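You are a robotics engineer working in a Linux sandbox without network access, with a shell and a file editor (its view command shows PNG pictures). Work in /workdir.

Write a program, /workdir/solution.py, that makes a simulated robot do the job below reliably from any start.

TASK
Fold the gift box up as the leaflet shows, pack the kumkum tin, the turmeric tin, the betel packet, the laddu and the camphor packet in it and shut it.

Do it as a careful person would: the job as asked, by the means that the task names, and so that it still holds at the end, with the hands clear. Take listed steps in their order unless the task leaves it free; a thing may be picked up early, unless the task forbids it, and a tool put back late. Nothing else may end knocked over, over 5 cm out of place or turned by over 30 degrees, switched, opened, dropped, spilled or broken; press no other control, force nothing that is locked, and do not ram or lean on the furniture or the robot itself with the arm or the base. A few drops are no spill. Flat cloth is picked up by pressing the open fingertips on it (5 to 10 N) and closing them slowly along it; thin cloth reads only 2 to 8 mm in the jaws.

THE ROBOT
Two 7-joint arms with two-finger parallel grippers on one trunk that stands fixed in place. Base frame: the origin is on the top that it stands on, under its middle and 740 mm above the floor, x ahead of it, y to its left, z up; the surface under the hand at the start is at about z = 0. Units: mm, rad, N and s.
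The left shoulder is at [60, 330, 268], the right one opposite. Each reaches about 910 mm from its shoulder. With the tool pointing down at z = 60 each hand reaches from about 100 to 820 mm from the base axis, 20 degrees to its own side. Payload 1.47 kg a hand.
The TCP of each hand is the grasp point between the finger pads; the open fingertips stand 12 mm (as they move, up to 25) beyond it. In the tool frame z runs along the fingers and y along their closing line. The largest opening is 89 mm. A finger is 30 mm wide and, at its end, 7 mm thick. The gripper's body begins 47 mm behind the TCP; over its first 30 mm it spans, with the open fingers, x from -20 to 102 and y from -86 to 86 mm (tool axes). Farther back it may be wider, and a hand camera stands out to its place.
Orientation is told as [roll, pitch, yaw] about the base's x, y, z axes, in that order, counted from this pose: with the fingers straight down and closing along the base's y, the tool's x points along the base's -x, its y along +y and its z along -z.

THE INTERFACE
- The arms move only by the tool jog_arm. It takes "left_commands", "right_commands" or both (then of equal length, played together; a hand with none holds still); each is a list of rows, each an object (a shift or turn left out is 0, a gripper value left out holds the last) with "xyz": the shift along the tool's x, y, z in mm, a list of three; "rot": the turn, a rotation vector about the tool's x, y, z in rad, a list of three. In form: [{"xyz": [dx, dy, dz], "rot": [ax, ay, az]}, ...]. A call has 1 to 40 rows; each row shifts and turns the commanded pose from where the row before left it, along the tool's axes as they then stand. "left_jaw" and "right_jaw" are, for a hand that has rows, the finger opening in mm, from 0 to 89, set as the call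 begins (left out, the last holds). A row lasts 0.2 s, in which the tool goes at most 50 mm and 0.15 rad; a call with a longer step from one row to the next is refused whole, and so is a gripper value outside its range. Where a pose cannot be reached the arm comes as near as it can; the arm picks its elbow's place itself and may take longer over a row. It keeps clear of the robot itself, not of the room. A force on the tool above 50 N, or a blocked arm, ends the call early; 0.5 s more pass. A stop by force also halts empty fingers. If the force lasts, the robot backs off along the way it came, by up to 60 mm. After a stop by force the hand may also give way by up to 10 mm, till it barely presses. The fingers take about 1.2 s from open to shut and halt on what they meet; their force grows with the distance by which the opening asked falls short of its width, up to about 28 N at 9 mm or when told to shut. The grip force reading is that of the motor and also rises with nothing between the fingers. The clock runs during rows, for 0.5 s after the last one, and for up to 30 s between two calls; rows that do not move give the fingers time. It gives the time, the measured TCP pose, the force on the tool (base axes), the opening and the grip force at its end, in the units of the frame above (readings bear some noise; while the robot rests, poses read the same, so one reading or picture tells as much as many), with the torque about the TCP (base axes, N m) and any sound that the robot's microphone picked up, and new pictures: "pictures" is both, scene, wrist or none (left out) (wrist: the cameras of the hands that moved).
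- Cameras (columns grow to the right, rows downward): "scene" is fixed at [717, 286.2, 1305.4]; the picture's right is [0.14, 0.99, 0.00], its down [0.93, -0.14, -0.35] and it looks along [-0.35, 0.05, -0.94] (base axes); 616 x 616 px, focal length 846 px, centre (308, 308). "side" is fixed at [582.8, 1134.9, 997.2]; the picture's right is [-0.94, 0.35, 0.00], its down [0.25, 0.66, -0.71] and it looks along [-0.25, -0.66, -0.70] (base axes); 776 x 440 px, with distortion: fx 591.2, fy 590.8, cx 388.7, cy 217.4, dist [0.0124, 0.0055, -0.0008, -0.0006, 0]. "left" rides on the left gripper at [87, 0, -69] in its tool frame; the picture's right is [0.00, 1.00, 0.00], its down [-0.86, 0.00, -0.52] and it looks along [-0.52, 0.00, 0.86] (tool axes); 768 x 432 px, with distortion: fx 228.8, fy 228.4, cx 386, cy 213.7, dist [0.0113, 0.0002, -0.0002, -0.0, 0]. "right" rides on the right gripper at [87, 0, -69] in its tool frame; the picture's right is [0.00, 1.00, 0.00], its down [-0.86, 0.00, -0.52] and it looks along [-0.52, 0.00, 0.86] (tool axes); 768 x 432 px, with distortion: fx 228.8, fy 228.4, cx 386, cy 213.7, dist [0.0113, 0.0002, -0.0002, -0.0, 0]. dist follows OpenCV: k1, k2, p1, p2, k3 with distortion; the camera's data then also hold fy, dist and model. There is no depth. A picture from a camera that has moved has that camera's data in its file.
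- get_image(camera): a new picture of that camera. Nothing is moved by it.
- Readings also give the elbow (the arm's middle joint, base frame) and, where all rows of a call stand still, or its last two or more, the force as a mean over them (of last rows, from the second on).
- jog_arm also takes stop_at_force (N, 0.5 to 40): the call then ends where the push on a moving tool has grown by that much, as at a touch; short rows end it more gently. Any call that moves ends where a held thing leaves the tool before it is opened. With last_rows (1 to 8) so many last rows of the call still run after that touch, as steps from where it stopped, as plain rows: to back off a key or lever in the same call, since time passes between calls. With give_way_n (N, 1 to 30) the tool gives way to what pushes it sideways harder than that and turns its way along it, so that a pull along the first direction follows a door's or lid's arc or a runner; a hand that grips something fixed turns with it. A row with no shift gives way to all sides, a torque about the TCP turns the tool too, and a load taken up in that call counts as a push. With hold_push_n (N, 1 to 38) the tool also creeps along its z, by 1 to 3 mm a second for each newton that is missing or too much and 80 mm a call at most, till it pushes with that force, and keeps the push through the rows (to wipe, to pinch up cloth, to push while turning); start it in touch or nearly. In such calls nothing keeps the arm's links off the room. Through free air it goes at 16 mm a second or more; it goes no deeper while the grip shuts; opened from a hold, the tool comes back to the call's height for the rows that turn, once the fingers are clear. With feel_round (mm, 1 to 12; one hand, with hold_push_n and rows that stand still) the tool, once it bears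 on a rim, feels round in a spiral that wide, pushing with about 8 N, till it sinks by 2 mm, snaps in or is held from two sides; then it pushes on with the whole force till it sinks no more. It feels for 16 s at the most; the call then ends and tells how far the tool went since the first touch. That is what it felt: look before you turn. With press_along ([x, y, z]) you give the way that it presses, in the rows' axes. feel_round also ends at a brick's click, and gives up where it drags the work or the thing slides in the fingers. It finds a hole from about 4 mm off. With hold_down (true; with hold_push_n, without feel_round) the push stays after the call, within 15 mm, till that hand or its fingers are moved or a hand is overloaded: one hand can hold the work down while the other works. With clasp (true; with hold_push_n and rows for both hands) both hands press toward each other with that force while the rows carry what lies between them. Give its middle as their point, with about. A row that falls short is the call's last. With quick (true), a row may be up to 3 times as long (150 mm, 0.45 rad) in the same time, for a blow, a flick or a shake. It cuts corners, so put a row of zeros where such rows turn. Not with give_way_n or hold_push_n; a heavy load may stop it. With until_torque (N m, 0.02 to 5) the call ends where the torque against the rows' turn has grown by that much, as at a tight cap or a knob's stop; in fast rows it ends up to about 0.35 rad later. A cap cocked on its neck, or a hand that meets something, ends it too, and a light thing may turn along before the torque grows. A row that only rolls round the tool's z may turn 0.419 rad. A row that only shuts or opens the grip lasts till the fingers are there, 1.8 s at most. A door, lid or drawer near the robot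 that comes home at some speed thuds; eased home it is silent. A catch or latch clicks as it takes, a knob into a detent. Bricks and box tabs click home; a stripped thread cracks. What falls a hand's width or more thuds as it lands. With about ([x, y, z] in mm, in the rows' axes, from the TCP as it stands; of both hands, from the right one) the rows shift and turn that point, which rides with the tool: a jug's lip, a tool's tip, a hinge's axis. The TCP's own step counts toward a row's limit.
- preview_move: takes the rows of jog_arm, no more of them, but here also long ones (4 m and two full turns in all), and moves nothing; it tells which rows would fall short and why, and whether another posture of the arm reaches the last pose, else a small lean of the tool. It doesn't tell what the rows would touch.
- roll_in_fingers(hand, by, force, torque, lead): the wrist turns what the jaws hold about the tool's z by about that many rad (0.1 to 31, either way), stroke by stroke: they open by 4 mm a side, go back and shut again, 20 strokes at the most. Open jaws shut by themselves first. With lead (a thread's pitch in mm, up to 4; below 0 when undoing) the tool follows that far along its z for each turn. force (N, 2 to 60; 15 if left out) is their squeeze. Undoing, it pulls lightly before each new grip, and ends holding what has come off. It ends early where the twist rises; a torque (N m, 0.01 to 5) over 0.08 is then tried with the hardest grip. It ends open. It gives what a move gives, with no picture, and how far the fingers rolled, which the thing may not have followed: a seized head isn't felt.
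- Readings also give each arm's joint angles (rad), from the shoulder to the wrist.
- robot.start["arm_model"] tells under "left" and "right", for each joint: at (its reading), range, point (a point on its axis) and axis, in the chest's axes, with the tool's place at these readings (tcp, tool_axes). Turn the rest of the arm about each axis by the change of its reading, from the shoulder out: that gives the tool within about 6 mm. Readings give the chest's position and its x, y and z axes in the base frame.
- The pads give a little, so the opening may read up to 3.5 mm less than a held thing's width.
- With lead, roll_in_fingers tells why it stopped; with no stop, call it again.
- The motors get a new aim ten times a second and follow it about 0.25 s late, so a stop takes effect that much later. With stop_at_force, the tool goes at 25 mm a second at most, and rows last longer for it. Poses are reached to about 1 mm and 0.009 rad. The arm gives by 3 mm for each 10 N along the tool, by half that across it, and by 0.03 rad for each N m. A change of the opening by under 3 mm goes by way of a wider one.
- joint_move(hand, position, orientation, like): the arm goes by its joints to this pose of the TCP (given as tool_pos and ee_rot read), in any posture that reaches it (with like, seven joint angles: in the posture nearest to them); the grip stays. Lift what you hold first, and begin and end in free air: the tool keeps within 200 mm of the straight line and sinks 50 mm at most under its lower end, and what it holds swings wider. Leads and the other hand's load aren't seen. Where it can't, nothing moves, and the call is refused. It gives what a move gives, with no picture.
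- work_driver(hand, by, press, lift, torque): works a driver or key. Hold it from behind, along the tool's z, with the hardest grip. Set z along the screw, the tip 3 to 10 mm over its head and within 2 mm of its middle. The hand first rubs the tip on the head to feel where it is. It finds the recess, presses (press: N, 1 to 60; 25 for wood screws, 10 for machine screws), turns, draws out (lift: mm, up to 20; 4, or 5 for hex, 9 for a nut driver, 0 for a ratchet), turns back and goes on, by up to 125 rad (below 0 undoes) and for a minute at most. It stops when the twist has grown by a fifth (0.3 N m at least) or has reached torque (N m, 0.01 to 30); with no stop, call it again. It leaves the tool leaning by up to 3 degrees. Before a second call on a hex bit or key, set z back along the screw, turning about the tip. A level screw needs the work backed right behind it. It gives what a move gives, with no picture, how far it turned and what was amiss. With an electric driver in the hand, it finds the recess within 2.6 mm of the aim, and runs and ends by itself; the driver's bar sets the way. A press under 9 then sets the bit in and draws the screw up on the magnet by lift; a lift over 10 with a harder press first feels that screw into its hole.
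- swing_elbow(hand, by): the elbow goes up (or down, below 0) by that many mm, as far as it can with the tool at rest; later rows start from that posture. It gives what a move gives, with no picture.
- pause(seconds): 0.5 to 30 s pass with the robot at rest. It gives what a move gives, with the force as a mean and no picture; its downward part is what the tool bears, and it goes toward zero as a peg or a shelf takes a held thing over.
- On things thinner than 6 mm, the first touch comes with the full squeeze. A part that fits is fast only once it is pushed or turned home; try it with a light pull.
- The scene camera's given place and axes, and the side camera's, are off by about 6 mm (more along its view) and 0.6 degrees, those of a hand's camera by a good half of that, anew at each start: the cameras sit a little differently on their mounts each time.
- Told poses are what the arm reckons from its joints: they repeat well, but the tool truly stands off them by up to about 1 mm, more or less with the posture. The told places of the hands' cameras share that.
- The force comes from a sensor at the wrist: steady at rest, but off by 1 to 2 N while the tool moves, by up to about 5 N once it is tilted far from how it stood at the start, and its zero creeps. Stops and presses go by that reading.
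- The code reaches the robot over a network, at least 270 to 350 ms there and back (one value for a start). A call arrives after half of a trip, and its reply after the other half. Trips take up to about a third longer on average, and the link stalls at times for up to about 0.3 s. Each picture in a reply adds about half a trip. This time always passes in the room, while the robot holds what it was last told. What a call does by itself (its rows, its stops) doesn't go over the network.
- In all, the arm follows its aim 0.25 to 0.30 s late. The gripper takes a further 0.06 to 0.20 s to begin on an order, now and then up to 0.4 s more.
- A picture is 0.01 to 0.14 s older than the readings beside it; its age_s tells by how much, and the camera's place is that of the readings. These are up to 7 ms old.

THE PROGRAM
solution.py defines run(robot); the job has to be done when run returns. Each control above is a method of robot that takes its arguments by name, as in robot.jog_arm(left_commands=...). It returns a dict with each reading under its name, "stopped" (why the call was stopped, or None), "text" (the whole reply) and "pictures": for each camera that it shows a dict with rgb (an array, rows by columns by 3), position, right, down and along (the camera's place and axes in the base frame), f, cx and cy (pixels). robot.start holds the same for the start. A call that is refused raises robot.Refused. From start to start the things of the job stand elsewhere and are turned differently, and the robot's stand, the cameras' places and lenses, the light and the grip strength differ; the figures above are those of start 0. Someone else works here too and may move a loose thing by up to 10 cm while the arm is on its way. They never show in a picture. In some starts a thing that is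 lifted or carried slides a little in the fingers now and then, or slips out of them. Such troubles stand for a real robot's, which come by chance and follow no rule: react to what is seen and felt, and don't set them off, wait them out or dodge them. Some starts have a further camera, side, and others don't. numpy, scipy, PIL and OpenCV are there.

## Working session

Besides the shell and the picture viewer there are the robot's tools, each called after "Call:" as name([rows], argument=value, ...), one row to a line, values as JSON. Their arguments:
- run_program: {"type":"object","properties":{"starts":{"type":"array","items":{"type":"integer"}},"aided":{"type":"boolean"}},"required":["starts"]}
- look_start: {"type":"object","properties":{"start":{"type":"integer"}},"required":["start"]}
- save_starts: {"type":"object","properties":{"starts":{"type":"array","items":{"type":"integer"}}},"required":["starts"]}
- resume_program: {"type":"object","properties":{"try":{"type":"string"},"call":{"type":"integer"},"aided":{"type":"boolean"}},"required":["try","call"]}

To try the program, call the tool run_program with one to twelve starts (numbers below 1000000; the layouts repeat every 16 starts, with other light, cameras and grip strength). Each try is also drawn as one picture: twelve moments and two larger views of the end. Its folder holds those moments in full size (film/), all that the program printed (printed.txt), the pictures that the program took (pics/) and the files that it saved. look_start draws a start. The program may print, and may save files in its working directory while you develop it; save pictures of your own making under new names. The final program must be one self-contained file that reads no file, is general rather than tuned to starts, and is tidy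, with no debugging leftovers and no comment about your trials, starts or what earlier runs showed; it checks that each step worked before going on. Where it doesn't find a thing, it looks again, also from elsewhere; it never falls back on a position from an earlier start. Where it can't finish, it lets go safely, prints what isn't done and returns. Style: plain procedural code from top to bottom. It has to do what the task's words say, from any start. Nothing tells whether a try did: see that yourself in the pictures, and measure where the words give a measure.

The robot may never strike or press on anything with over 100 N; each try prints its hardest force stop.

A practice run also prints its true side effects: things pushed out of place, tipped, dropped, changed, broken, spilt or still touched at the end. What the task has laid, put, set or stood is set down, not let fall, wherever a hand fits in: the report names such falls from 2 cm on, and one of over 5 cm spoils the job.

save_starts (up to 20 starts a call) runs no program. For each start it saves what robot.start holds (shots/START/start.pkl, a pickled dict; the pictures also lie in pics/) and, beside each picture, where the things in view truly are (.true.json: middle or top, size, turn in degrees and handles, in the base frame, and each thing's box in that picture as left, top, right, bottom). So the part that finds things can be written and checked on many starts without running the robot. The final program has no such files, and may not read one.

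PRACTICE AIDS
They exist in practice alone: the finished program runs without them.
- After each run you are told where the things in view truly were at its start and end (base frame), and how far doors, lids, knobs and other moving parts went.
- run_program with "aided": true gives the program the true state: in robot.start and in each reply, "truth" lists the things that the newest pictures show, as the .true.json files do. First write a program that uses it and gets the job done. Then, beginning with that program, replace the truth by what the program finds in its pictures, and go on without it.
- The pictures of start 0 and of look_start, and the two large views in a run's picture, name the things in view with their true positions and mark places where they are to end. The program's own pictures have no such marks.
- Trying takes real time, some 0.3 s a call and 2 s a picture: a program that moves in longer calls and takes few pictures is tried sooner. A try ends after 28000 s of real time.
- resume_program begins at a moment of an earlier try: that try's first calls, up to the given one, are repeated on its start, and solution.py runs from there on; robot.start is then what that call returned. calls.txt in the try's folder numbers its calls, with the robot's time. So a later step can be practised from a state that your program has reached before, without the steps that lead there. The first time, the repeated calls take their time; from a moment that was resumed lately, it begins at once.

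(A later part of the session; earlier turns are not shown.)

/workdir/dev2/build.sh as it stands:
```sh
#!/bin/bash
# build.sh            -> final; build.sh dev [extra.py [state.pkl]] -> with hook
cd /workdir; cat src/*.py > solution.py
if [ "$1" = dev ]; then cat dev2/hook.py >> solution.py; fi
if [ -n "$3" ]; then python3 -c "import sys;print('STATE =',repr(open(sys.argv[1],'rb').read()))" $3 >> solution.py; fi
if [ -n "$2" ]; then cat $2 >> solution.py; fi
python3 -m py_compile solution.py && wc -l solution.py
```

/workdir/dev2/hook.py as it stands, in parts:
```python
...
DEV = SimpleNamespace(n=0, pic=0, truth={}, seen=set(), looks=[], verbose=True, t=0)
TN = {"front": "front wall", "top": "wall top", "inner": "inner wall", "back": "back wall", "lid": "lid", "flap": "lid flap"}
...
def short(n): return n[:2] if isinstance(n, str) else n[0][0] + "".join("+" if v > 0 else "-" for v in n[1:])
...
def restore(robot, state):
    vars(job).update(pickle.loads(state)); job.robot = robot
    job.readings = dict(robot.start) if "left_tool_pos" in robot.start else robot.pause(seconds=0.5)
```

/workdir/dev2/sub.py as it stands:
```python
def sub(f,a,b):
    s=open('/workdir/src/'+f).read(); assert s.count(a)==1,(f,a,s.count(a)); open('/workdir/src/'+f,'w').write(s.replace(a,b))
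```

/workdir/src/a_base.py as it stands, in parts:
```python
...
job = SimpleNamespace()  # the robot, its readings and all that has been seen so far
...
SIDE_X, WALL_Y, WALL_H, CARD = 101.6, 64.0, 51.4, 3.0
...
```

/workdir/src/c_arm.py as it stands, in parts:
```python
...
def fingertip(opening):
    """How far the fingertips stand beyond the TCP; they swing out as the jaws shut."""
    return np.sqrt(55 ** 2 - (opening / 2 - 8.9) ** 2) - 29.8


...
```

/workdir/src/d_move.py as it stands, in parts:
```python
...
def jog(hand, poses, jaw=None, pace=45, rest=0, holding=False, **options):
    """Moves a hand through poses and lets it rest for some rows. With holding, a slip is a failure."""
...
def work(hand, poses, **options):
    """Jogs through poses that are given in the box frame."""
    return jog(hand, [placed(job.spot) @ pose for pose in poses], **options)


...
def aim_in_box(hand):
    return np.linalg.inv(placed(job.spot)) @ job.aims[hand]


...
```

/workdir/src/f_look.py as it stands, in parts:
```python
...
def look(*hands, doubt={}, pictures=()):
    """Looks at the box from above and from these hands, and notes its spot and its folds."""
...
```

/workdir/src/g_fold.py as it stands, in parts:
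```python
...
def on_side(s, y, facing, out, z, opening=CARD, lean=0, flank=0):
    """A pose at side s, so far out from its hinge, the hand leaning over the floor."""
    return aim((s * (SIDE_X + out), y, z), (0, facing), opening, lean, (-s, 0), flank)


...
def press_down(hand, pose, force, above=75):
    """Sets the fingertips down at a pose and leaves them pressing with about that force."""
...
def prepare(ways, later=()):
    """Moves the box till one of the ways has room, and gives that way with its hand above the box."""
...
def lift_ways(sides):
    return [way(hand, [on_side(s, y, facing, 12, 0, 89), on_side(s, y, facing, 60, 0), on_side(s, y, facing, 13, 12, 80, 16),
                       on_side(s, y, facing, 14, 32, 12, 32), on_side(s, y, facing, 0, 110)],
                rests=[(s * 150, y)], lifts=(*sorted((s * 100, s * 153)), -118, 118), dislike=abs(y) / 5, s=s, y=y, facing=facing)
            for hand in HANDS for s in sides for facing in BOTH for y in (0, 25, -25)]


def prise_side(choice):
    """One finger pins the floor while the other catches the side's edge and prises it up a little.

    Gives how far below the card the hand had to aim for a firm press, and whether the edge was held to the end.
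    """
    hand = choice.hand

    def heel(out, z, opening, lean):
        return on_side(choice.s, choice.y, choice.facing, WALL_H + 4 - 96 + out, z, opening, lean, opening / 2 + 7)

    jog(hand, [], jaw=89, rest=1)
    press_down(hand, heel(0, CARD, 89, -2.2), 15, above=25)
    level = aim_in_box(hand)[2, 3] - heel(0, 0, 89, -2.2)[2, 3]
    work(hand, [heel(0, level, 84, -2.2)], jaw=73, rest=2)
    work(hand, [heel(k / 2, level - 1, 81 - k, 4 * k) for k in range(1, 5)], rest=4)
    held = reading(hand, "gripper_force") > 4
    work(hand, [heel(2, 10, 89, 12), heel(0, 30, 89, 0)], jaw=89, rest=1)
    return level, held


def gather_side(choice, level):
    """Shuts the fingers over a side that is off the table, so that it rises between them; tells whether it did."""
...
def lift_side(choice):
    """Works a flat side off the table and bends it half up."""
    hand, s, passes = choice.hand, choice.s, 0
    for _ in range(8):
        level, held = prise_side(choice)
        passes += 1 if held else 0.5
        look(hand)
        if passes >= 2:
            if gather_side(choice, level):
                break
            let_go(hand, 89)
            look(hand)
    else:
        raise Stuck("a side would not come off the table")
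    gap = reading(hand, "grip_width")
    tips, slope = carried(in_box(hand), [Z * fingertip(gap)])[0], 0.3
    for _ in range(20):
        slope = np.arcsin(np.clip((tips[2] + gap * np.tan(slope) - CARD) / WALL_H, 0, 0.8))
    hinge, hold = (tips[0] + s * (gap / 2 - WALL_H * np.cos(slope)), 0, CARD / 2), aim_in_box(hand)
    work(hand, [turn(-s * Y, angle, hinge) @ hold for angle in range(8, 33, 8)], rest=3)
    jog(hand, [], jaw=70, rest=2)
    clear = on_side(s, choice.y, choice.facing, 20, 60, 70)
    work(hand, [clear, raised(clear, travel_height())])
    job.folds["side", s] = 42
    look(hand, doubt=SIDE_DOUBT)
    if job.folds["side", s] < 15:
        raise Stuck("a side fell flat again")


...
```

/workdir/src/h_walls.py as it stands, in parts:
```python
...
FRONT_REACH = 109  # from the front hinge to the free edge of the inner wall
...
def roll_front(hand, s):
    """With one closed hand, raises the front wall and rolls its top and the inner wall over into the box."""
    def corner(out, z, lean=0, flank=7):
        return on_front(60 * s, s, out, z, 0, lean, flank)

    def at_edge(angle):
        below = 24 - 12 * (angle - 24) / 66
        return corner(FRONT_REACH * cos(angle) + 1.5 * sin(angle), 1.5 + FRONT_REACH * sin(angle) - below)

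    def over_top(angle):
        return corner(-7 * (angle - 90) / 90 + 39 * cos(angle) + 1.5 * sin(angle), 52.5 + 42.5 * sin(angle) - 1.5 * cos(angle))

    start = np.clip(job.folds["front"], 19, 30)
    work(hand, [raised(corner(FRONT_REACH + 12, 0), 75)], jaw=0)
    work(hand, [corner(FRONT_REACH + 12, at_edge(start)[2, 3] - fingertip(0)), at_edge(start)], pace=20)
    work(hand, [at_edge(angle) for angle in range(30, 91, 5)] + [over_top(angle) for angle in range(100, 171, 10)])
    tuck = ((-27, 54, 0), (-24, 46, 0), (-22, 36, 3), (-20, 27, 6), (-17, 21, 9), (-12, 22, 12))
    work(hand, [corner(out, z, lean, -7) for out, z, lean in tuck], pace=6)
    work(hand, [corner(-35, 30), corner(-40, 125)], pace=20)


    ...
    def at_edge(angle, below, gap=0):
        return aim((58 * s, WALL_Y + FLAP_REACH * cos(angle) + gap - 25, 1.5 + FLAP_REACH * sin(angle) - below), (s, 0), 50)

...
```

```bash
cd /workdir; ls -t dev/*.py | head -30 | tr '\n' ' '; grep -n "^def " dev/lib*.py | cut -c1-110
```

```text
dev/e53.py dev/e52.py dev/lib0.py dev/e51.py dev/e50.py dev/kin.py dev/e49.py dev/e48.py dev/e47.py dev/e46.py dev/e45.py dev/e44.py dev/e43.py dev/e42.py dev/lib2.py dev/e41.py dev/e40.py dev/e39.py dev/e38.py dev/lib1.py dev/e37.py dev/e36.py dev/e34.py dev/e35.py dev/e33.py dev/e32.py dev/e31.py dev/e30.py dev/e29.py dev/e28.py dev/lib0.py:6:def A(*v): return np.array(v,float)
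dev/lib0.py:7:def unit(v): v=np.asarray(v,float); return v/np.linalg.norm(v)
dev/lib0.py:8:def rv(v): return Rot.from_rotvec(v).as_matrix()
dev/lib0.py:9:def rz(a): return rv([0,0,a])
dev/lib0.py:10:def ori(e): return Rot.from_euler('xyz',e).as_matrix()@DOWN
dev/lib0.py:11:def eul(R): return Rot.from_matrix(R@DOWN).as_euler('xyz')
dev/lib0.py:12:def frame(z,x):
dev/lib0.py:14:def meas(h): r=S['r']; return A(*r[h+'_tool_pos']),ori(r[h+'_ee_rot'])
dev/lib0.py:15:def init(robot):
dev/lib0.py:19:def note(r):
dev/lib0.py:27:def boxpose():
dev/lib0.py:29:def angles():
dev/lib0.py:32:def rows_to(h,poses,step=45,turn=0.14):
dev/lib0.py:42:def go(h,poses,jaw=None,step=45,turn=0.14,pics='none',still=0,quiet=False,**kw):
dev/lib0.py:59:def jm(h,p,R,like=None):
dev/lib0.py:65:def snap(*cams):
dev/lib0.py:72:def tip(w): return 12.1+np.sqrt(55**2-(w/2-8.9)**2)-41.9
dev/lib0.py:75:def wrap(a): return (a+np.pi)%(2*np.pi)-np.pi
dev/lib0.py:76:def lean(u,v,l): return frame(np.sin(l)*u-np.cos(l)*EZ,v)
dev/lib0.py:77:def split(h,p,R):
dev/lib0.py:81:def join(h,p,t,psi):
dev/lib0.py:84:def sweep(h,a,b):
dev/lib0.py:91:def travel(h,p,R,z=150,**kw):
dev/lib0.py:109:def about(pose,o,axis,a):
dev/lib1.py:2:def psi_ok(h,pose): return abs(split(h,*pose)[1])
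dev/lib1.py:3:def hinge(h,pt,out,name):
dev/lib1.py:7:def raise_panel(H,L,top=40,hold=20,pics='none'):
dev/lib1.py:35:def ear(h,sx,sy,top=155,pitch=2.0):
dev/lib1.py:56:def shift(h,sx,c2,yaw2):
dev/lib1.py:69:def hold(h,pt,cam,N=20):
dev/lib1.py:74:def front1(h,xw=57,L=109):
dev/lib1.py:93:def pitch(h,sx,sy,ang=45,yp=38):
dev/lib1.py:105:def overbend(h,pt,out,name,top=57,zt=18):
dev/lib1.py:114:def front2(h,xw=57,L=109,th0=24):
dev/lib1.py:128:def hold2(h,pt,cam,N=24,w=89,ln=0):
dev/lib1.py:138:def front3(h,xw=57,L=109,th0=24):
dev/lib1.py:160:def front4(h,xw=60,L=109,th0=24):
dev/lib1.py:176:def flatten(h,pt,out,name,L=51.4,top=158,e=12,ln=44,g=11):
dev/lib1.py:190:def front5(h,xw=0,L=106.5,th0=24):
dev/lib1.py:208:def squeeze(h,xw=60):
dev/lib1.py:223:def squeeze(h,xw=60):
dev/lib1.py:239:def move(h,c2,yaw2):
dev/lib1.py:252:def stage1(H,L,jaw,zs,ls):
dev/lib1.py:263:def stage23(H,L,top,hold=5,pics='none'):
dev/lib2.py:1:def sweep(h,a,b):
dev/lib2.py:22:def bez(sx): return 'right' if sx>0 else 'left'
dev/lib2.py:23:def wing(h,b,sx,top=150,yl=64,z=120):
```

```bash
cd /workdir; sed -n '7,34p;105,113p;128,137p;160,175p;223,238p;252,290p' dev/lib1.py; grep -ln "front4\|front5\|front3" dev/e*.py | tr '\n' ' '; grep -ln "stage1\|stage23" dev/e*.py | tr '\n' ' '
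```

```text
def raise_panel(H,L,top=40,hold=20,pics='none'):
    h=H.h; ax=np.cross(H.u,EZ); x0=L+5-96
    travel(h,*H.P(x0,14,0.3,89),jaw=89,quiet=True,z=120)
    H.do('press',[H.P(x0,-5,0.3,89)],still=1,step=10,pics=pics)
    H.do('pinch',[H.P(x0,-5,0.3,84)],jaw=73,still=2,pics=pics)
    H.do('tilt',[H.P(x0+1,-6,8,80),H.P(x0+2,-6,16,78)],turn=0.08,still=4,pics='wrist')
    H.do('free',[H.P(x0+2,8,12,89)],jaw=89,still=0,pics=pics)
    H.o=H.o-3*H.u
    w=L+10
    H.do('open',[H.M(L/2,18,3,w)],jaw=w,still=1,pics='wrist')
    H.do('press',[H.M(L/2,-5,0,w)],still=0,step=12,pics=pics)
    H.do('pinch',[H.M(L/2,-3,0,52)],jaw=0,still=2,pics=pics)
    H.do('lift',[H.M(L/2,L*0.3,0,12)],step=5,pics='wrist')
    m,M=meas(h); k=m+tip(H.w())*M[:,2]-H.o
    th=0.3
    for _ in range(20): th=np.arcsin(np.clip((k[2]+H.w()*np.tan(th)-3)/L,0,0.8))
    H.o=H.o+H.u*(k@H.u+H.w()/2-L*np.cos(th)); print('theta',np.degrees(th),H.o)
    p0=S[h]
    H.do('lean',[about(p0,H.o+1.5*EZ,ax,l) for l in range(8,41,8)],turn=0.145,still=3,pics='wrist')
    H.do('open',[],jaw=70,still=2,pics=pics)
    H.do('free',[H.M(L*0.4,50,10,70),H.M(L*0.4,30,0,70),H.M(L*0.4,6,0,70)],pics='wrist')
    H.do('close',[H.M(L*0.4,10,0,70)],jaw=0,still=1,pics=pics)
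    H.do('up',[H.M(L*0.3,18,0,3)],step=4,pics='wrist')
    m,M=meas(h); H.o=H.o+H.u*((m-H.o)@H.u); p0=H.M(0,17,0,3)
    H.do('over',[about(p0,H.o+1.5*EZ,ax,l) for l in np.linspace(0,top,6)],turn=0.145,still=hold,pics='wrist')
    H.do('back',[about(p0,H.o+1.5*EZ,ax,l) for l in np.linspace(top,0,6)],turn=0.145,pics=pics)
    H.do('open',[],jaw=40,still=1,pics=pics)
    H.do('up',[H.M(0,110,0,3)],pics='wrist')
def overbend(h,pt,out,name,top=57,zt=18):
    H=hinge(h,pt,out,name); ax=np.cross(H.u,EZ)
    travel(h,*H.M(5,zt+1,0,3),jaw=44,quiet=True,z=120)
    p0=H.M(0,zt,0,3)
    H.do('pinch',[p0],jaw=0,still=2,pics='none')
    H.do('over',[about(p0,H.o+1.5*EZ,ax,l) for l in np.linspace(0,top,8)],turn=0.145,still=20,pics='both')
    H.do('back',[about(p0,H.o+1.5*EZ,ax,l) for l in np.linspace(top,0,8)],turn=0.145,pics='none')
    H.do('open',[],jaw=40,still=1,pics='none')
    H.do('up',[H.M(0,110,0,3)])
def hold2(h,pt,cam,N=24,w=89,ln=0):
    c,B=boxpose(); d=B@A(*cam,0); l=np.radians(ln); R=frame(-EZ*np.cos(l)-d*np.sin(l),d); p=c+B@A(*pt,3)-tip(w)*R[:,2]+EZ*15*np.sin(l)
    travel(h,p+EZ*6,R,jaw=w,quiet=True,z=140)
    go(h,[(p-EZ*8,R)],step=1,stop_at_force=3)
    for _ in range(4):
        f=S['r'][h+'_contact_force'][2]
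        if f>N-3: return
        r=go(h,[(S[h][0]-EZ*min(6,(N-f)/2.5),R)],step=2,still=1)
        if r['stopped']: break
    raise SystemExit
def front4(h,xw=60,L=109,th0=24):
    c,B=boxpose(); u=B@A(0,-1,0); H=Hinge(h,c+B@A(xw,-64,0),u,B@A(np.sign(xw),0,0),'front wall,wall top,inner wall,left front ear,right front ear,left side,right side')
    def K(x,z,l=0,side=1):
        p,R=H.M(x,z,l,0); l=np.radians(l); return p+side*7*(np.cos(l)*u+np.sin(l)*EZ),R
    def do(t,poses,**kw):
        kw.setdefault('pics','wrist'); r=go(h,poses,quiet=True,**kw); m,M=meas(h); k=m+24.4*M[:,2]-H.o; F=A(*r[h+'_contact_force']); g=S['T']['gift box']
        print(S['n'],t,'tip %.1f %.1f'%(k@u,k[2]),'err',m-S[h][0],'F %.1f %.1f'%(F@u,F[2]),(r['stopped'] or '')[14:60],g['centre'],g['yaw'],[S['T'].get('gift box '+q,{}).get('now') for q in H.name.split(',')],[l for l in r['text'].split('\n') if 'sound' in l or 'heard' in l or 'click' in l])
    travel(h,*K(L+12,22),jaw=0,quiet=True,z=140)
    def Q(d):
        t=np.radians(d); return K(L*np.cos(t)+1.5*np.sin(t),1.5+L*np.sin(t)-24+12*(d-24)/66)
    do('at',[Q(th0)],step=2,stop_at_force=2)
    do('th90',[Q(d) for d in np.arange(30,91,5)])
    def T(d,r=39):
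        t=np.radians(d); return K(-7*(d-90)/90+r*np.cos(t)+1.5*np.sin(t),52.5+3.5*np.sin(t)+r*np.sin(t)-1.5*np.cos(t))
    do('top170',[T(d) for d in np.arange(100,171,10)])
    return do,K
def squeeze(h,xw=60):
    c,B=boxpose(); u=B@A(0,-1,0); H=Hinge(h,c+B@A(xw,-64,0),u,B@A(np.sign(xw),0,0),'front wall,wall top,inner wall,left front ear,right front ear,left side,right side')
    def O(x,z,w,l=0): a=np.radians(l); return H.M(x-w/2*np.cos(a),z-w/2*np.sin(a),l,w)
    w=80
    travel(h,*O(44,29,w),jaw=w,quiet=True,z=125)
    H.do('raise',[O(51*np.cos(t)+1.5,29+51*(np.sin(t)-np.sin(0.89)),w) for t in np.linspace(0.89,np.pi/2,7)],step=8)
    H.do('lean',[O(1.5,40,w,l) for l in (-8,-16,-24,-32,-35)])
    H.do('w44',[O(1.5,40,60,-35),O(1.5,41,44,-35)],jaw=44,still=2,step=8)
    H.do('a0',[O(1.5,42,44,-27),O(1.5,42,44,-20)])
    H.do('a20',[O(3,38,44,-17),O(4,34,44,-14)])
    H.do('a40',[O(7,31,44,-9),O(11,29,44,-4)])
    H.do('a55',[O(17,25,44,0)],step=4)
    H.do('w26',[O(5,22,26,0)],jaw=26,step=3,still=1)
    H.do('low',[O(3,9,26,0)],step=4,still=1)
    H.do('shut',[O(1.5,8,12)],jaw=0,still=6,step=4)
    return H,O
def stage1(H,L,jaw,zs,ls):
    h=H.h; x0=L+5-89
    def I(x,z,l,w): return H.P(x,z,l,w,0)
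    travel(h,*I(x0,11,0,89),jaw=89,quiet=True,z=120)
    H.do('touch',[I(x0,-6,0,89)],step=1,stop_at_force=3,pics='none')
    z0=(meas(h)[0]-I(x0,0,0,89)[0])[2]; print('z0',z0)
    H.do('press',[I(x0,z0-3,0,89)],still=1,pics='none')
    H.do('pinch',[I(x0+3,z0-6,0,80)],jaw=jaw,still=4,pics='wrist')
    for z,l in zip(zs,ls):
        H.do('tilt',[I(x0+6,z0+z,l,74)],turn=0.08,still=1,pics='wrist')
    H.do('free',[I(x0+2,12,12,89)],jaw=89,still=0,pics='wrist')
def stage23(H,L,top,hold=5,pics='none'):
    h=H.h; ax=np.cross(H.u,EZ); w=L+10
    H.do('open',[H.M(L/2,18,3,w)],jaw=w,still=1,pics='wrist')
    H.do('press',[H.M(L/2,-3,0,w)],still=0,step=12,pics=pics)
    H.do('pinch',[H.M(L/2,-3,0,52)],jaw=0,still=2,pics=pics)
    H.do('lift',[H.M(L/2,L*0.3,0,12)],step=5,pics='wrist')
    m,M=meas(h); k=m+tip(H.w())*M[:,2]-H.o
    th=0.3
    for _ in range(20): th=np.arcsin(np.clip((k[2]+H.w()*np.tan(th)-3)/L,0,0.8))
    H.o=H.o+H.u*(k@H.u+H.w()/2-L*np.cos(th)); print('theta',np.degrees(th),H.o)
    p0=S[h]
    H.do('lean',[about(p0,H.o+1.5*EZ,ax,l) for l in range(8,41,8)],turn=0.145,still=3,pics='wrist')
    H.do('open',[],jaw=70,still=2,pics=pics)
    H.do('free',[H.M(L*0.4,50,10,70),H.M(L*0.4,30,0,70),H.M(L*0.4,6,0,70)],pics='wrist')
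    H.do('close',[H.M(L*0.4,10,0,70)],jaw=0,still=1,pics=pics)
    H.do('up',[H.M(L*0.3,18,0,3)],step=4,pics='wrist')
    m,M=meas(h); H.o=H.o+H.u*((m-H.o)@H.u); p0=H.M(0,17,0,3)
    H.do('over',[about(p0,H.o+1.5*EZ,ax,l) for l in np.linspace(0,top,6)],turn=0.145,still=hold,pics='wrist')
    H.do('back',[about(p0,H.o+1.5*EZ,ax,l) for l in np.linspace(top,0,6)],turn=0.145,pics=pics)
    H.do('open',[],jaw=40,still=1,pics=pics)
    H.do('up',[H.M(0,110,0,3)],pics='wrist')
dev/e26.py dev/e27.py dev/e30.py dev/e32.py dev/e33.py dev/e34.py dev/e38.py 
```

```bash
cd /workdir; grep -n "front4" dev/e38.py dev/e3[2-7].py | head; tail -25 dev/e38.py | cut -c1-260; ls runs/084_start9 | tr '\n' ' '; cat dev/mont.py | head -20
```

```text
dev/e33.py:3:    do,K=front4('left',60)
dev/e34.py:3:    do,K=front4('left',60)
def run(robot):
    init(robot); snap('left')
    move('left',A(200,70,0),180)
    travel('left',*PARK['left'],z=200); snap('scene')
    a=('right',(-97,190),(-1,0),'left lid wing,lid,back wall')
    stage1(hinge(*a),43,0,(-8,-9,-10,-11),(4,8,12,16)); stage23(hinge(*a),43,55)
    a=('right',(0,233),(0,1),'lid flap,lid,back wall')
    H=hinge(*a); H.v=A(1,0,0)
    stage1(H,42,62,(-8,-9,-10,-11),(4,8,12,16))
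    H=hinge(*a); H.v=A(1,0,0); stage23(H,42,20)
    snap('scene')
calls.txt film film.png looks.pkl pics printed.txt solution.py state_133.pkl state_146.pkl state_159.pkl state_171.pkl state_184.pkl state_196.pkl state_219.pkl state_242.pkl state_280.pkl state_55.pkl state_69.pkl state_7.pkl state_82.pkl import sys,cv2,numpy as np
# usage: mont.py out cols height files...
out,cols,H=sys.argv[1],int(sys.argv[2]),int(sys.argv[3])
ims=[]
for f in sys.argv[4:]:
    im=cv2.imread(f); im=cv2.resize(im,(int(im.shape[1]*H/im.shape[0]),H),interpolation=cv2.INTER_CUBIC if H>im.shape[0] else cv2.INTER_AREA)
    cv2.putText(im,f.split('/')[-1][:-4],(4,18),0,0.6,(0,0,255),2); ims.append(im)
rows=[np.hstack(ims[i:i+cols]) for i in range(0,len(ims),cols)]
W=max(r.shape[1] for r in rows)
cv2.imwrite(out,np.vstack([np.pad(r,((0,0),(0,W-r.shape[1]),(0,0))) for r in rows]))
```

```bash
cd /workdir; cat dev/e34.py | cut -c1-240; grep -l "top170" runs/*/printed.txt | tr '\n' ' '; grep -h -A14 " at tip" $(grep -l "top170" runs/*/printed.txt | tail -1) | cut -c1-200
```

```text
def run(robot):
    init(robot); snap('right')
    do,K=front4('left',60)
    do('in',[K(x,z,l,-1) for x,z,l in ((-27,54,0),(-24,46,0),(-22,36,3),(-20,27,6),(-17,21,9),(-12,22,12))],step=6)
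    do('off',[K(-35,30),K(-40,125)],step=20)
    H,O=squeeze('left')
    print(S['r']['text'])
    H.do('open',[O(8,8,26)],jaw=26,still=3)
    snap('scene','right')
runs/040_start6/printed.txt runs/043_start6/printed.txt runs/045_start6/printed.txt runs/046_start6/printed.txt runs/047_start6/printed.txt runs/048_start6/printed.txt runs/050_start6/printed.txt 3 at tip 114.4 22.2 err [0. 0. 0.] F 0.6 0.1  9 (left hand): the force on the tool changed  [303.0, -88.0, 1.0] 165.0 [23.9, 1.3, 0.8, 85.6, 83.6, 84.8, 84.4] []
4 th90 tip 8.3 97.9 err [ 0.2 -0.4 -0.7] F 1.5 -0.4  [303.0, -88.0, 1.0] 165.0 [88.8, 5.8, 5.1, 89.4, 89.4, 84.3, 84.4] []
5 top170 tip -36.1 63.4 err [0.9 0.9 2. ] F 5.6 5.9  [303.0, -88.0, 1.0] 165.0 [91.9, 60.8, 16.3, 107.2, 103.7, 83.8, 83.0] []
6 in tip -25.6 24.3 err [-0.3 -6.7  3.7] F -7.6 3.5  [303.0, -86.0, 1.0] 165.0 [88.6, 97.4, 53.2, 107.2, 89.5, 90.1, 90.1] []
7 off tip -33.4 124.2 err [-0.4 -0.3 -0.9] F 0.1 -0.2  [303.0, -86.0, 1.0] 165.0 [49.5, 97.4, 24.8, 86.2, 85.3, 84.9, 84.7] []
9 raise tipmid -37.6 39.8 lean 0.3 w 80.0 gf 1.8 F 3.1 0.7 M -0.02  [304.0, -86.0, 1.0] 0 [88.6, 51.0, 24.8, 86.2, 91.9, 84.5, 84.1] []
10 lean tipmid -30.6 63.1 lean -34.9 w 80.3 gf 1.4 F 2.9 0.5 M 0.07  [304.0, -86.0, 1.0] 0 [87.7, 50.3, 24.8, 90.1, 90.5, 84.6, 84.1] []
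11 w44 tipmid -16.4 53.7 lean -34.9 w 44.5 gf 0.6 F 1.6 0.8 M 0.04  [304.0, -86.0, 1.0] 0 [88.3, 51.4, 24.8, 90.9, 91.3, 84.7, 84.3] []
12 a0 tipmid -18.8 48.7 lean -19.6 w 44.5 gf 0.7 F 2.5 0.7 M -0.01  [304.0, -86.0, 1.0] 0 [88.0, 63.8, 29.1, 92.5, 93.0, 85.1, 84.8] []
13 a20 tipmid -16.9 39.2 lean -14.2 w 44.5 gf 0.6 F 0.4 1.9 M -0.09  [304.0, -86.0, 1.0] 0 [87.0, 73.3, 36.7, 90.7, 90.7, 86.8, 86.7] []
14 a40 tipmid -12.6 31.1 lean -4.2 w 44.9 gf 1.6 F -2.8 2.1 M -0.15  [304.0, -86.0, 1.0] 0 [87.0, 79.3, 49.0, 89.3, 89.3, 87.9, 87.9] []
15 a55 tipmid -6.6 25.3 lean -0.1 w 44.9 gf 2.5 F -3.5 1.2 M -0.15  [304.0, -86.0, 1.0] 0 [87.6, 87.4, 54.1, 89.4, 89.4, 89.3, 89.3] []
16 w26 tipmid -9.3 22.1 lean 0.2 w 26.9 gf 1.1 F -3.6 0.8 M -0.17  [304.0, -86.0, 1.0] 0 [88.3, 88.8, 63.6, 89.5, 89.5, 89.4, 89.4] []
17 low tipmid -10.6 9.9 lean 0.3 w 26.9 gf 2.0 F -0.6 3.4 M -0.12  [304.0, -86.0, 1.0] 0 [88.8, 96.8, 61.3, 89.5, 89.5, 90.0, 90.0] []
18 shut tipmid -6.5 9.4 lean -0.7 w 19.5 gf 21.3 F -1.2 6.9 M -0.42  [305.0, -85.0, 1.0] 0 [88.8, 80.9, 86.0, 89.5, 89.5, 89.8, 89.8] []
```

```bash
cd /workdir; python3 - <<'E'
exec(open('/workdir/dev2/sub.py').read())
sub('g_fold.py','heel(k / 2, level - 1, 81 - k, 4 * k)','heel(k / 2, level - 1 - k, 81 - k, 4 * k)')
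sub('g_fold.py','on_side(s, y, facing, 14, 32, 12, 32)','on_side(s, y, facing, 12, 34, 12, 40)')
sub('g_fold.py','range(8, 33, 8)','range(8, 41, 8)')
sub('h_walls.py','''    work(hand, [corner(FRONT_REACH + 12, at_edge(start)[2, 3] - fingertip(0)), at_edge(start)], pace=20)
''','''    work(hand, [corner(FRONT_REACH + 12, at_edge(start)[2, 3] - fingertip(0))], pace=20)
    work(hand, [at_edge(start)], pace=2, stop_at_force=2)
''')
E
cat > dev2/x2.py <<'E'
def tell(*names):
    r = job.robot.get_image(camera="scene")
    print("   TRUE", {short(n): DEV.truth["gift box " + TN[n]]["now"] for n in names}, DEV.truth["gift box"]["centre"])
def main(robot):
    restore(robot, STATE)
    c = prepare(lift_ways([-1]))
    for k in range(2):
        level, held = prise_side(c); print("level", level, held); look(c.hand); tell(("side", -1))
    print(gather_side(c, level)); tell(("side", -1))
E
grep -n STATE runs/084_start1/printed.txt | head -8; dev2/build.sh dev dev2/x2.py runs/084_start1/state_84.pkl
```

```text
3:STATE 0 0s lift_side
35:STATE 37 63s crease_side
48:STATE 50 80s crease_side
66:STATE 71 114s crease_side
79:STATE 84 144s lift_side
209:STATE 228 352s lift_side
311:STATE 340 518s crease_side
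336:STATE 366 564s fold_ear
1571 solution.py
```

Call:
resume_program(try="084_start1", call=84, aided=true)

```text
start 1: the program ran to its end; ended at 207 s after 44 calls; force stops 0; side effects: none; picture: runs/085_start1/film.png
truly, at the start (base frame, mm): gift box middle [267.0, 213.0, 2.0], turned 53.0 degrees; kumkum tin middle [552.0, 585.0, 19.0], turned 152.0 degrees; gift box inside top [265.0, 214.0, 3.0], turned 53.0 degrees; turmeric tin middle [471.0, 602.0, 19.0], turned 156.0 degrees; betel packet middle [507.0, 435.0, 19.0], turned 164.0 degrees; laddu middle [490.0, 521.0, 24.0], turned 160.0 degrees; camphor packet middle [423.0, 458.0, 19.0], turned 168.0 degrees; gift box leaflet middle [458.0, -7.0, 133.0], turned -129.0 degrees; gift box inner wall middle [384.0, 125.0, 2.0], turned to -0.0 degrees (shut 90.0, open 0.0); gift box wall top middle [362.0, 142.0, 2.0], turned to -0.0 degrees (shut 90.0, open 0.0); gift box front wall middle [339.0, 160.0, 2.0], turned to -0.0 degrees (shut 90.0, open 0.0); gift box left front ear middle [263.0, 58.0, 2.0], turned to -0.0 degrees (shut 90.0, open 0.0); gift box right back ear middle [272.0, 369.0, 2.0], turned to 0.0 degrees (shut 90.0, open 0.0); gift box right side middle [343.0, 315.0, 2.0], turned to 0.0 degrees (shut 90.0, open 0.0); purple felt board middle [490.0, 521.0, 5.0], turned 162.0 degrees; gift box right front ear middle [415.0, 261.0, 2.0], turned to -0.0 degrees (shut 90.0, open 0.0)
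truly, at the end (base frame, mm): gift box middle [244.0, 214.0, 2.0], turned 58.0 degrees; kumkum tin middle [552.0, 585.0, 19.0], turned 152.0 degrees; gift box inside top [242.0, 215.0, 3.0], turned 58.0 degrees; turmeric tin middle [471.0, 602.0, 19.0], turned 156.0 degrees; betel packet middle [507.0, 435.0, 19.0], turned 164.0 degrees; laddu middle [490.0, 521.0, 24.0], turned 160.0 degrees; camphor packet middle [423.0, 458.0, 19.0], turned 168.0 degrees; gift box left side middle [176.0, 106.0, 4.0], turned to 5.4 degrees (shut 90.0, open 0.0); gift box left front ear middle [252.0, 58.0, 4.0], turned to 0.2 degrees (shut 90.0, open 0.0); gift box left back ear middle [100.0, 154.0, 4.0], turned to 0.3 degrees (shut 90.0, open 0.0); gift box front wall middle [320.0, 166.0, 2.0], turned to 0.3 degrees (shut 90.0, open 0.0); gift box wall top middle [344.0, 150.0, 2.0], turned to 0.0 degrees (shut 90.0, open 0.0); gift box back wall middle [168.0, 262.0, 2.0], turned to 0.0 degrees (shut 90.0, open 0.0); gift box inner wall middle [368.0, 135.0, 2.0], turned to 0.0 degrees (shut 90.0, open 0.0); gift box left lid wing middle [32.0, 210.0, 2.0], turned to 0.4 degrees (shut 90.0, open 0.0); gift box lid middle [96.0, 307.0, 2.0], turned to -0.0 degrees (shut 90.0, open 0.0)
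truly, parts that move: gift box inner wall turns from 90 (shut) to 0 (open) degrees: -0 at the start, -0 to -0 on the way, 0 at the end; gift box wall top turns from 90 (shut) to 0 (open) degrees: -0 at the start, -0 to -0 on the way, 0 at the end; gift box front wall turns from 90 (shut) to 0 (open) degrees: -0 at the start, -0 to 0.3 on the way, 0.3 at the end; gift box left front ear turns from 90 (shut) to 0 (open) degrees: -0 at the start, -0 to 0.2 on the way, 0.2 at the end; gift box right back ear turns from 90 (shut) to 0 (open) degrees: 0 at the start, -20 to 0.1 on the way, -7.2 at the end; gift box right side turns from 90 (shut) to 0 (open) degrees: 0 at the start, 0 to 145 on the way, 83.6 at the end; gift box right front ear turns from 90 (shut) to 0 (open) degrees: -0 at the start, -19.7 to 0.2 on the way, -6.8 at the end; gift box back wall turns from 90 (shut) to 0 (open) degrees: -0 at the start, -0.1 to 0.1 on the way, 0 at the end
ise_side/press_down tip [-112.9  -25.1    5.6] F [ 0.2  0.  -0.2] w 88.7 g 0.1 
  19 172s r press_down/touch_down tip [-112.3  -25.2    1.7] F [0.3 0.3 0. ] w 88.7 g 0.1 stopped in row 5 (right hand): the force on the tool changed
  20 173s r prise_side/press_down tip [-112.2  -25.1    1.4] F [-5.5 -1.7 14.5] w 89.3 g 1.0 
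  21 175s r main/prise_side tip [-110.6  -24.3    1.5] F [-10.1  -0.9  20. ] w 76.0 g 15.2 
  22 178s r main/prise_side tip [-103.7  -24.3    9.8] F [ 1.6 -0.6  3.5] w 82.2 g 3.5 stopped in row 8 (right hand): the held thing left the tool;
  23 180s r main/prise_side tip [-106.5  -24.3    5.4] F [ 1.7 -0.1  3.3] w 74.1 g 1.6 
  24 181s r main/prise_side tip [-113.7  -25.    28.7] F [ 0.1 -0.  -0.4] w 88.7 g 0.0 
level -2.2383086033658817 False
LOOK 26 ['s', 'r'] [228.1 188.8  57.1] err [-0.1 -0.2 -0.9] share 0.75 hits 112 cpu 0.3 s+=88/84 s-=4/3
   TRUE {'s-': 3.4} [228.0, 189.0, 2.0]
  28 184s r main/prise_side tip [-117.2  -27.1   28.7] F [ 0.3  0.2 -0.4] w 88.7 g 0.1 
  29 185s r prise_side/press_down tip [-113.8  -24.4    4.9] F [ 0.1  0.3 -0.3] w 88.7 g 0.1 
  30 187s r press_down/touch_down tip [-114.1  -24.5    1.7] F [-0.5  0.2  1. ] w 88.7 g 0.2 stopped in row 6 (right hand): the force on the tool changed
  31 189s r prise_side/press_down tip [-112.9  -24.6    1.3] F [-3.4 -0.6 12.8] w 89.3 g 1.1 
  32 191s r main/prise_side tip [-109.6  -24.1    1.3] F [-7.5  0.4 20.4] w 75.6 g 11.1 
  33 194s r main/prise_side tip [-106.6  -25.2    5.1] F [-0.8  0.1  1.5] w 73.5 g 0.1 stopped in row 8 (right hand): the held thing left the tool;
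  34 196s r main/prise_side tip [-106.2  -25.     4.8] F [ 0.1 -1.4  2.2] w 74.1 g 0.3 
  35 197s r main/prise_side tip [-112.2  -25.2   29.6] F [ 0.1  0.2 -0.3] w 88.7 g 0.1 
level -2.2383086033658817 False
LOOK 37 ['s', 'r'] [233.5 196.5  57.4] err [-1.5 -0.3 -0.6] share 0.74 hits 113 cpu 0.3 s+=86/84 s-=4/7
   TRUE {'s-': 7.4} [234.0, 198.0, 2.0]
  39 201s r main/gather_side tip [-126.3  -24.9   20. ] F [ 0.3  0.1 -0.2] w 62.9 g 0.0 
  40 202s r main/gather_side tip [-123.6  -25.     1.2] F [ 1.  -0.7  5.5] w 63.9 g 1.8 
  41 204s r main/gather_side tip [-124.   -23.9    4.2] F [-5.4 -0.6 14.3] w 28.5 g 22.1 
  42 206s r main/gather_side tip [-126.3  -25.2   10. ] F [ 0.1  0.1 -0.2] w 0.0 g 20.8 stopped in row 4 (right hand): the held thing left the tool;
  43 207s r main/gather_side tip [-126.4  -25.2   15.8] F [ 0.   0.1 -0.3] w 0.0 g 20.8 
False
   TRUE {'s-': 5.4} [244.0, 214.0, 2.0]
END 44 207s
```

```bash
cd /workdir; cat > dev2/x2.py <<'E'
def tell(*names, cam="scene"):
    r = job.robot.get_image(camera=cam)
    print("   TRUE", {short(n): DEV.truth["gift box " + TN[n]]["now"] for n in names}, DEV.truth["gift box"]["centre"], "M", DEV.last["right_moment"])
def main(robot):
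    restore(robot, STATE)
    choice = c = prepare(lift_ways([-1])); hand = c.hand
    def heel(out, z, opening, lean):
        return on_side(choice.s, choice.y, choice.facing, WALL_H + 4 - 96 + out, z, opening, lean, opening / 2 + 7)
    jog(hand, [], jaw=89, rest=1)
    press_down(hand, heel(0, CARD, 89, -2.2), 15, above=25)
    level = aim_in_box(hand)[2, 3] - heel(0, 0, 89, -2.2)[2, 3]
    work(hand, [heel(0, level, 84, -2.2)], jaw=73, rest=2); tell(("side", -1), cam=hand)
    for k in (0, .5, 1, 1.5, 2, 2.5, 3, 4):
        work(hand, [heel(k / 2, level - 1 - k/2, 81 - k, 4 * k)]); tell(("side", -1), cam=hand)
E
dev2/build.sh dev dev2/x2.py runs/084_start1/state_84.pkl
```

```text
1576 solution.py
```

Call:
resume_program(try="084_start1", call=84, aided=true)

```text
start 1: the program ran to its end; ended at 189 s after 38 calls; force stops 0; side effects: gift box is still touched; picture: runs/086_start1/film.png
truly, at the start (base frame, mm): gift box middle [267.0, 213.0, 2.0], turned 53.0 degrees; kumkum tin middle [552.0, 585.0, 19.0], turned 152.0 degrees; gift box inside top [265.0, 214.0, 3.0], turned 53.0 degrees; turmeric tin middle [471.0, 602.0, 19.0], turned 156.0 degrees; betel packet middle [507.0, 435.0, 19.0], turned 164.0 degrees; laddu middle [490.0, 521.0, 24.0], turned 160.0 degrees; camphor packet middle [423.0, 458.0, 19.0], turned 168.0 degrees; gift box leaflet middle [458.0, -7.0, 133.0], turned -129.0 degrees; gift box inner wall middle [384.0, 125.0, 2.0], turned to -0.0 degrees (shut 90.0, open 0.0); gift box wall top middle [362.0, 142.0, 2.0], turned to -0.0 degrees (shut 90.0, open 0.0); gift box front wall middle [339.0, 160.0, 2.0], turned to -0.0 degrees (shut 90.0, open 0.0); gift box left front ear middle [263.0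, 58.0, 2.0], turned to -0.0 degrees (shut 90.0, open 0.0); gift box right back ear middle [272.0, 369.0, 2.0], turned to 0.0 degrees (shut 90.0, open 0.0); gift box right side middle [343.0, 315.0, 2.0], turned to 0.0 degrees (shut 90.0, open 0.0); purple felt board middle [490.0, 521.0, 5.0], turned 162.0 degrees; gift box right front ear middle [415.0, 261.0, 2.0], turned to -0.0 degrees (shut 90.0, open 0.0)
truly, at the end (base frame, mm): gift box middle [228.0, 194.0, 2.0], turned 59.0 degrees; kumkum tin middle [552.0, 585.0, 19.0], turned 152.0 degrees; gift box inside top [227.0, 194.0, 3.0], turned 59.0 degrees; turmeric tin middle [471.0, 602.0, 19.0], turned 156.0 degrees; betel packet middle [507.0, 435.0, 19.0], turned 164.0 degrees; laddu middle [490.0, 521.0, 24.0], turned 160.0 degrees; camphor packet middle [423.0, 458.0, 19.0], turned 168.0 degrees; gift box left side middle [163.0, 87.0, 11.0], turned to 22.2 degrees (shut 90.0, open 0.0); gift box left front ear middle [240.0, 40.0, 11.0], turned to 0.2 degrees (shut 90.0, open 0.0); gift box left back ear middle [87.0, 134.0, 11.0], turned to 0.3 degrees (shut 90.0, open 0.0); gift box front wall middle [305.0, 147.0, 2.0], turned to 0.0 degrees (shut 90.0, open 0.0); gift box wall top middle [329.0, 132.0, 2.0], turned to 0.0 degrees (shut 90.0, open 0.0); gift box back wall middle [152.0, 240.0, 2.0], turned to 0.0 degrees (shut 90.0, open 0.0); gift box inner wall middle [354.0, 117.0, 2.0], turned to 0.0 degrees (shut 90.0, open 0.0); gift box left lid wing middle [17.0, 187.0, 2.0], turned to 0.4 degrees (shut 90.0, open 0.0); gift box right side middle [283.0, 282.0, 27.0], turned to 83.9 degrees (shut 90.0, open 0.0)
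truly, parts that move: gift box inner wall turns from 90 (shut) to 0 (open) degrees: -0 at the start, -0 to -0 on the way, 0 at the end; gift box wall top turns from 90 (shut) to 0 (open) degrees: -0 at the start, -0 to -0 on the way, 0 at the end; gift box front wall turns from 90 (shut) to 0 (open) degrees: -0 at the start, -0 to 0.1 on the way, 0 at the end; gift box left front ear turns from 90 (shut) to 0 (open) degrees: -0 at the start, -0 to 0.2 on the way, 0.2 at the end; gift box right back ear turns from 90 (shut) to 0 (open) degrees: 0 at the start, -7.2 to 0 on the way, -7.2 at the end; gift box right side turns from 90 (shut) to 0 (open) degrees: 0 at the start, 0 to 90 on the way, 83.9 at the end; gift box right front ear turns from 90 (shut) to 0 (open) degrees: -0 at the start, -6.8 to -0 on the way, -6.8 at the end; gift box back wall turns from 90 (shut) to 0 (open) degrees: 0 at the start, -0.1 to 0 on the way, 0 at the end
  0.2  17.9] F [ 0.4  0.1 -0.3] w 2.8 g 24.8 
  8 157s r prepare/move_box tip [145.9  30.1  17.9] F [ 0.3  0.3 -0.1] w 2.8 g 25.2 
  9 158s r move_box/let_go tip [101.5   0.1  18.2] F [ 0.1 -0.  -0.1] w 36.0 g 0.1 
  10 160s r let_go/rise tip [101.6   0.1 113.1] F [ 0.2  0.1 -0.2] w 36.0 g 0.1 
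LOOK 12 ['s', 'r'] [226.1 186.1  58. ] err [ 0.7 -0.9 -0. ] share 0.83 hits 139 cpu 0.3 s+=89/84 e++=1/-7 e+-=0/-7 s-=4
  13 163s l travel/swing tip [277.4 160.8 306. ] F [0.2 0.2 0. ] w 41.2 g 0.1 
  14 165s r travel/swing tip [-114.   -24.6  112.4] F [ 0.1  0.3 -0.2] w 36.0 g 0.0 
LOOK 16 ['s', 'r'] [226.3 184.9  57.8] err [-0.3 -1.7 -0.2] share 0.89 hits 156 cpu 0.3 s+=88/84 e++=1/-7 e+-=0/-7 s-=4/1
WAY 16 room 31 {'hand': 'right', 'dislike': 5.0, 's': -1, 'y': -25, 'facing': -1}
  17 168s r run/main tip [-112.5  -24.1  124.4] F [ 0.1  0.2 -0.2] w 88.7 g 0.1 
  18 170s r main/press_down tip [-112.3  -25.1    6.3] F [ 0.2  0.  -0.1] w 88.7 g 0.1 
  19 172s r press_down/touch_down tip [-112.1  -24.8    1.8] F [0.3 0.2 0.2] w 88.7 g 0.0 stopped in row 5 (right hand): the force on the tool changed
  20 173s r main/press_down tip [-111.9  -24.7    1.6] F [-5.1 -1.6 13.5] w 89.3 g 0.8 
  21 175s r run/main tip [-110.3  -24.4    1.3] F [-8.8 -1.  20.1] w 76.0 g 15.2 
   TRUE {'s-': 0.6} [226.0, 190.0, 2.0] M [-0.45, 0.3, 0.04]
  23 177s r run/main tip [-107.   -24.1    1.3] F [-6.   0.2 13.9] w 75.3 g 11.4 
   TRUE {'s-': 0.7} [228.0, 193.0, 2.0] M [0.26, -0.19, -0.01]
  25 179s r run/main tip [-106.8  -23.9    2.2] F [-4.1 -0.2 11.8] w 75.6 g 10.5 
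   TRUE {'s-': 3.3} [228.0, 193.0, 2.0] M [0.35, -0.27, -0.03]
  27 180s r run/main tip [-106.5  -24.     3.6] F [-3.5 -0.3 10.9] w 75.3 g 9.4 
   TRUE {'s-': 6.4} [228.0, 193.0, 2.0] M [0.37, -0.25, 0.01]
  29 182s r run/main tip [-106.5  -24.1    4.9] F [-2.7  0.   9.8] w 74.7 g 7.9 
   TRUE {'s-': 9.2} [228.0, 193.0, 2.0] M [0.33, -0.25, 0.01]
  31 183s r run/main tip [-106.1  -23.9    6.1] F [-2.8  0.5  9.5] w 74.7 g 8.0 
   TRUE {'s-': 11.8} [228.0, 193.0, 2.0] M [0.35, -0.24, -0.01]
  33 185s r run/main tip [-105.7  -24.     7.6] F [-3.1  0.4  9.6] w 75.3 g 9.2 
   TRUE {'s-': 14.9} [228.0, 193.0, 2.0] M [0.39, -0.23, -0.02]
  35 186s r run/main tip [-105.2  -24.     8.5] F [-1.8  0.4  8.9] w 74.7 g 7.9 
   TRUE {'s-': 17.6} [228.0, 194.0, 2.0] M [0.38, -0.23, 0.01]
  37 188s r run/main tip [-104.3  -24.2   11.1] F [-1.4  1.3  8.2] w 74.4 g 7.0 
   TRUE {'s-': 22.2} [228.0, 194.0, 2.0] M [0.32, -0.2, 0.02]
END 38 188s
```

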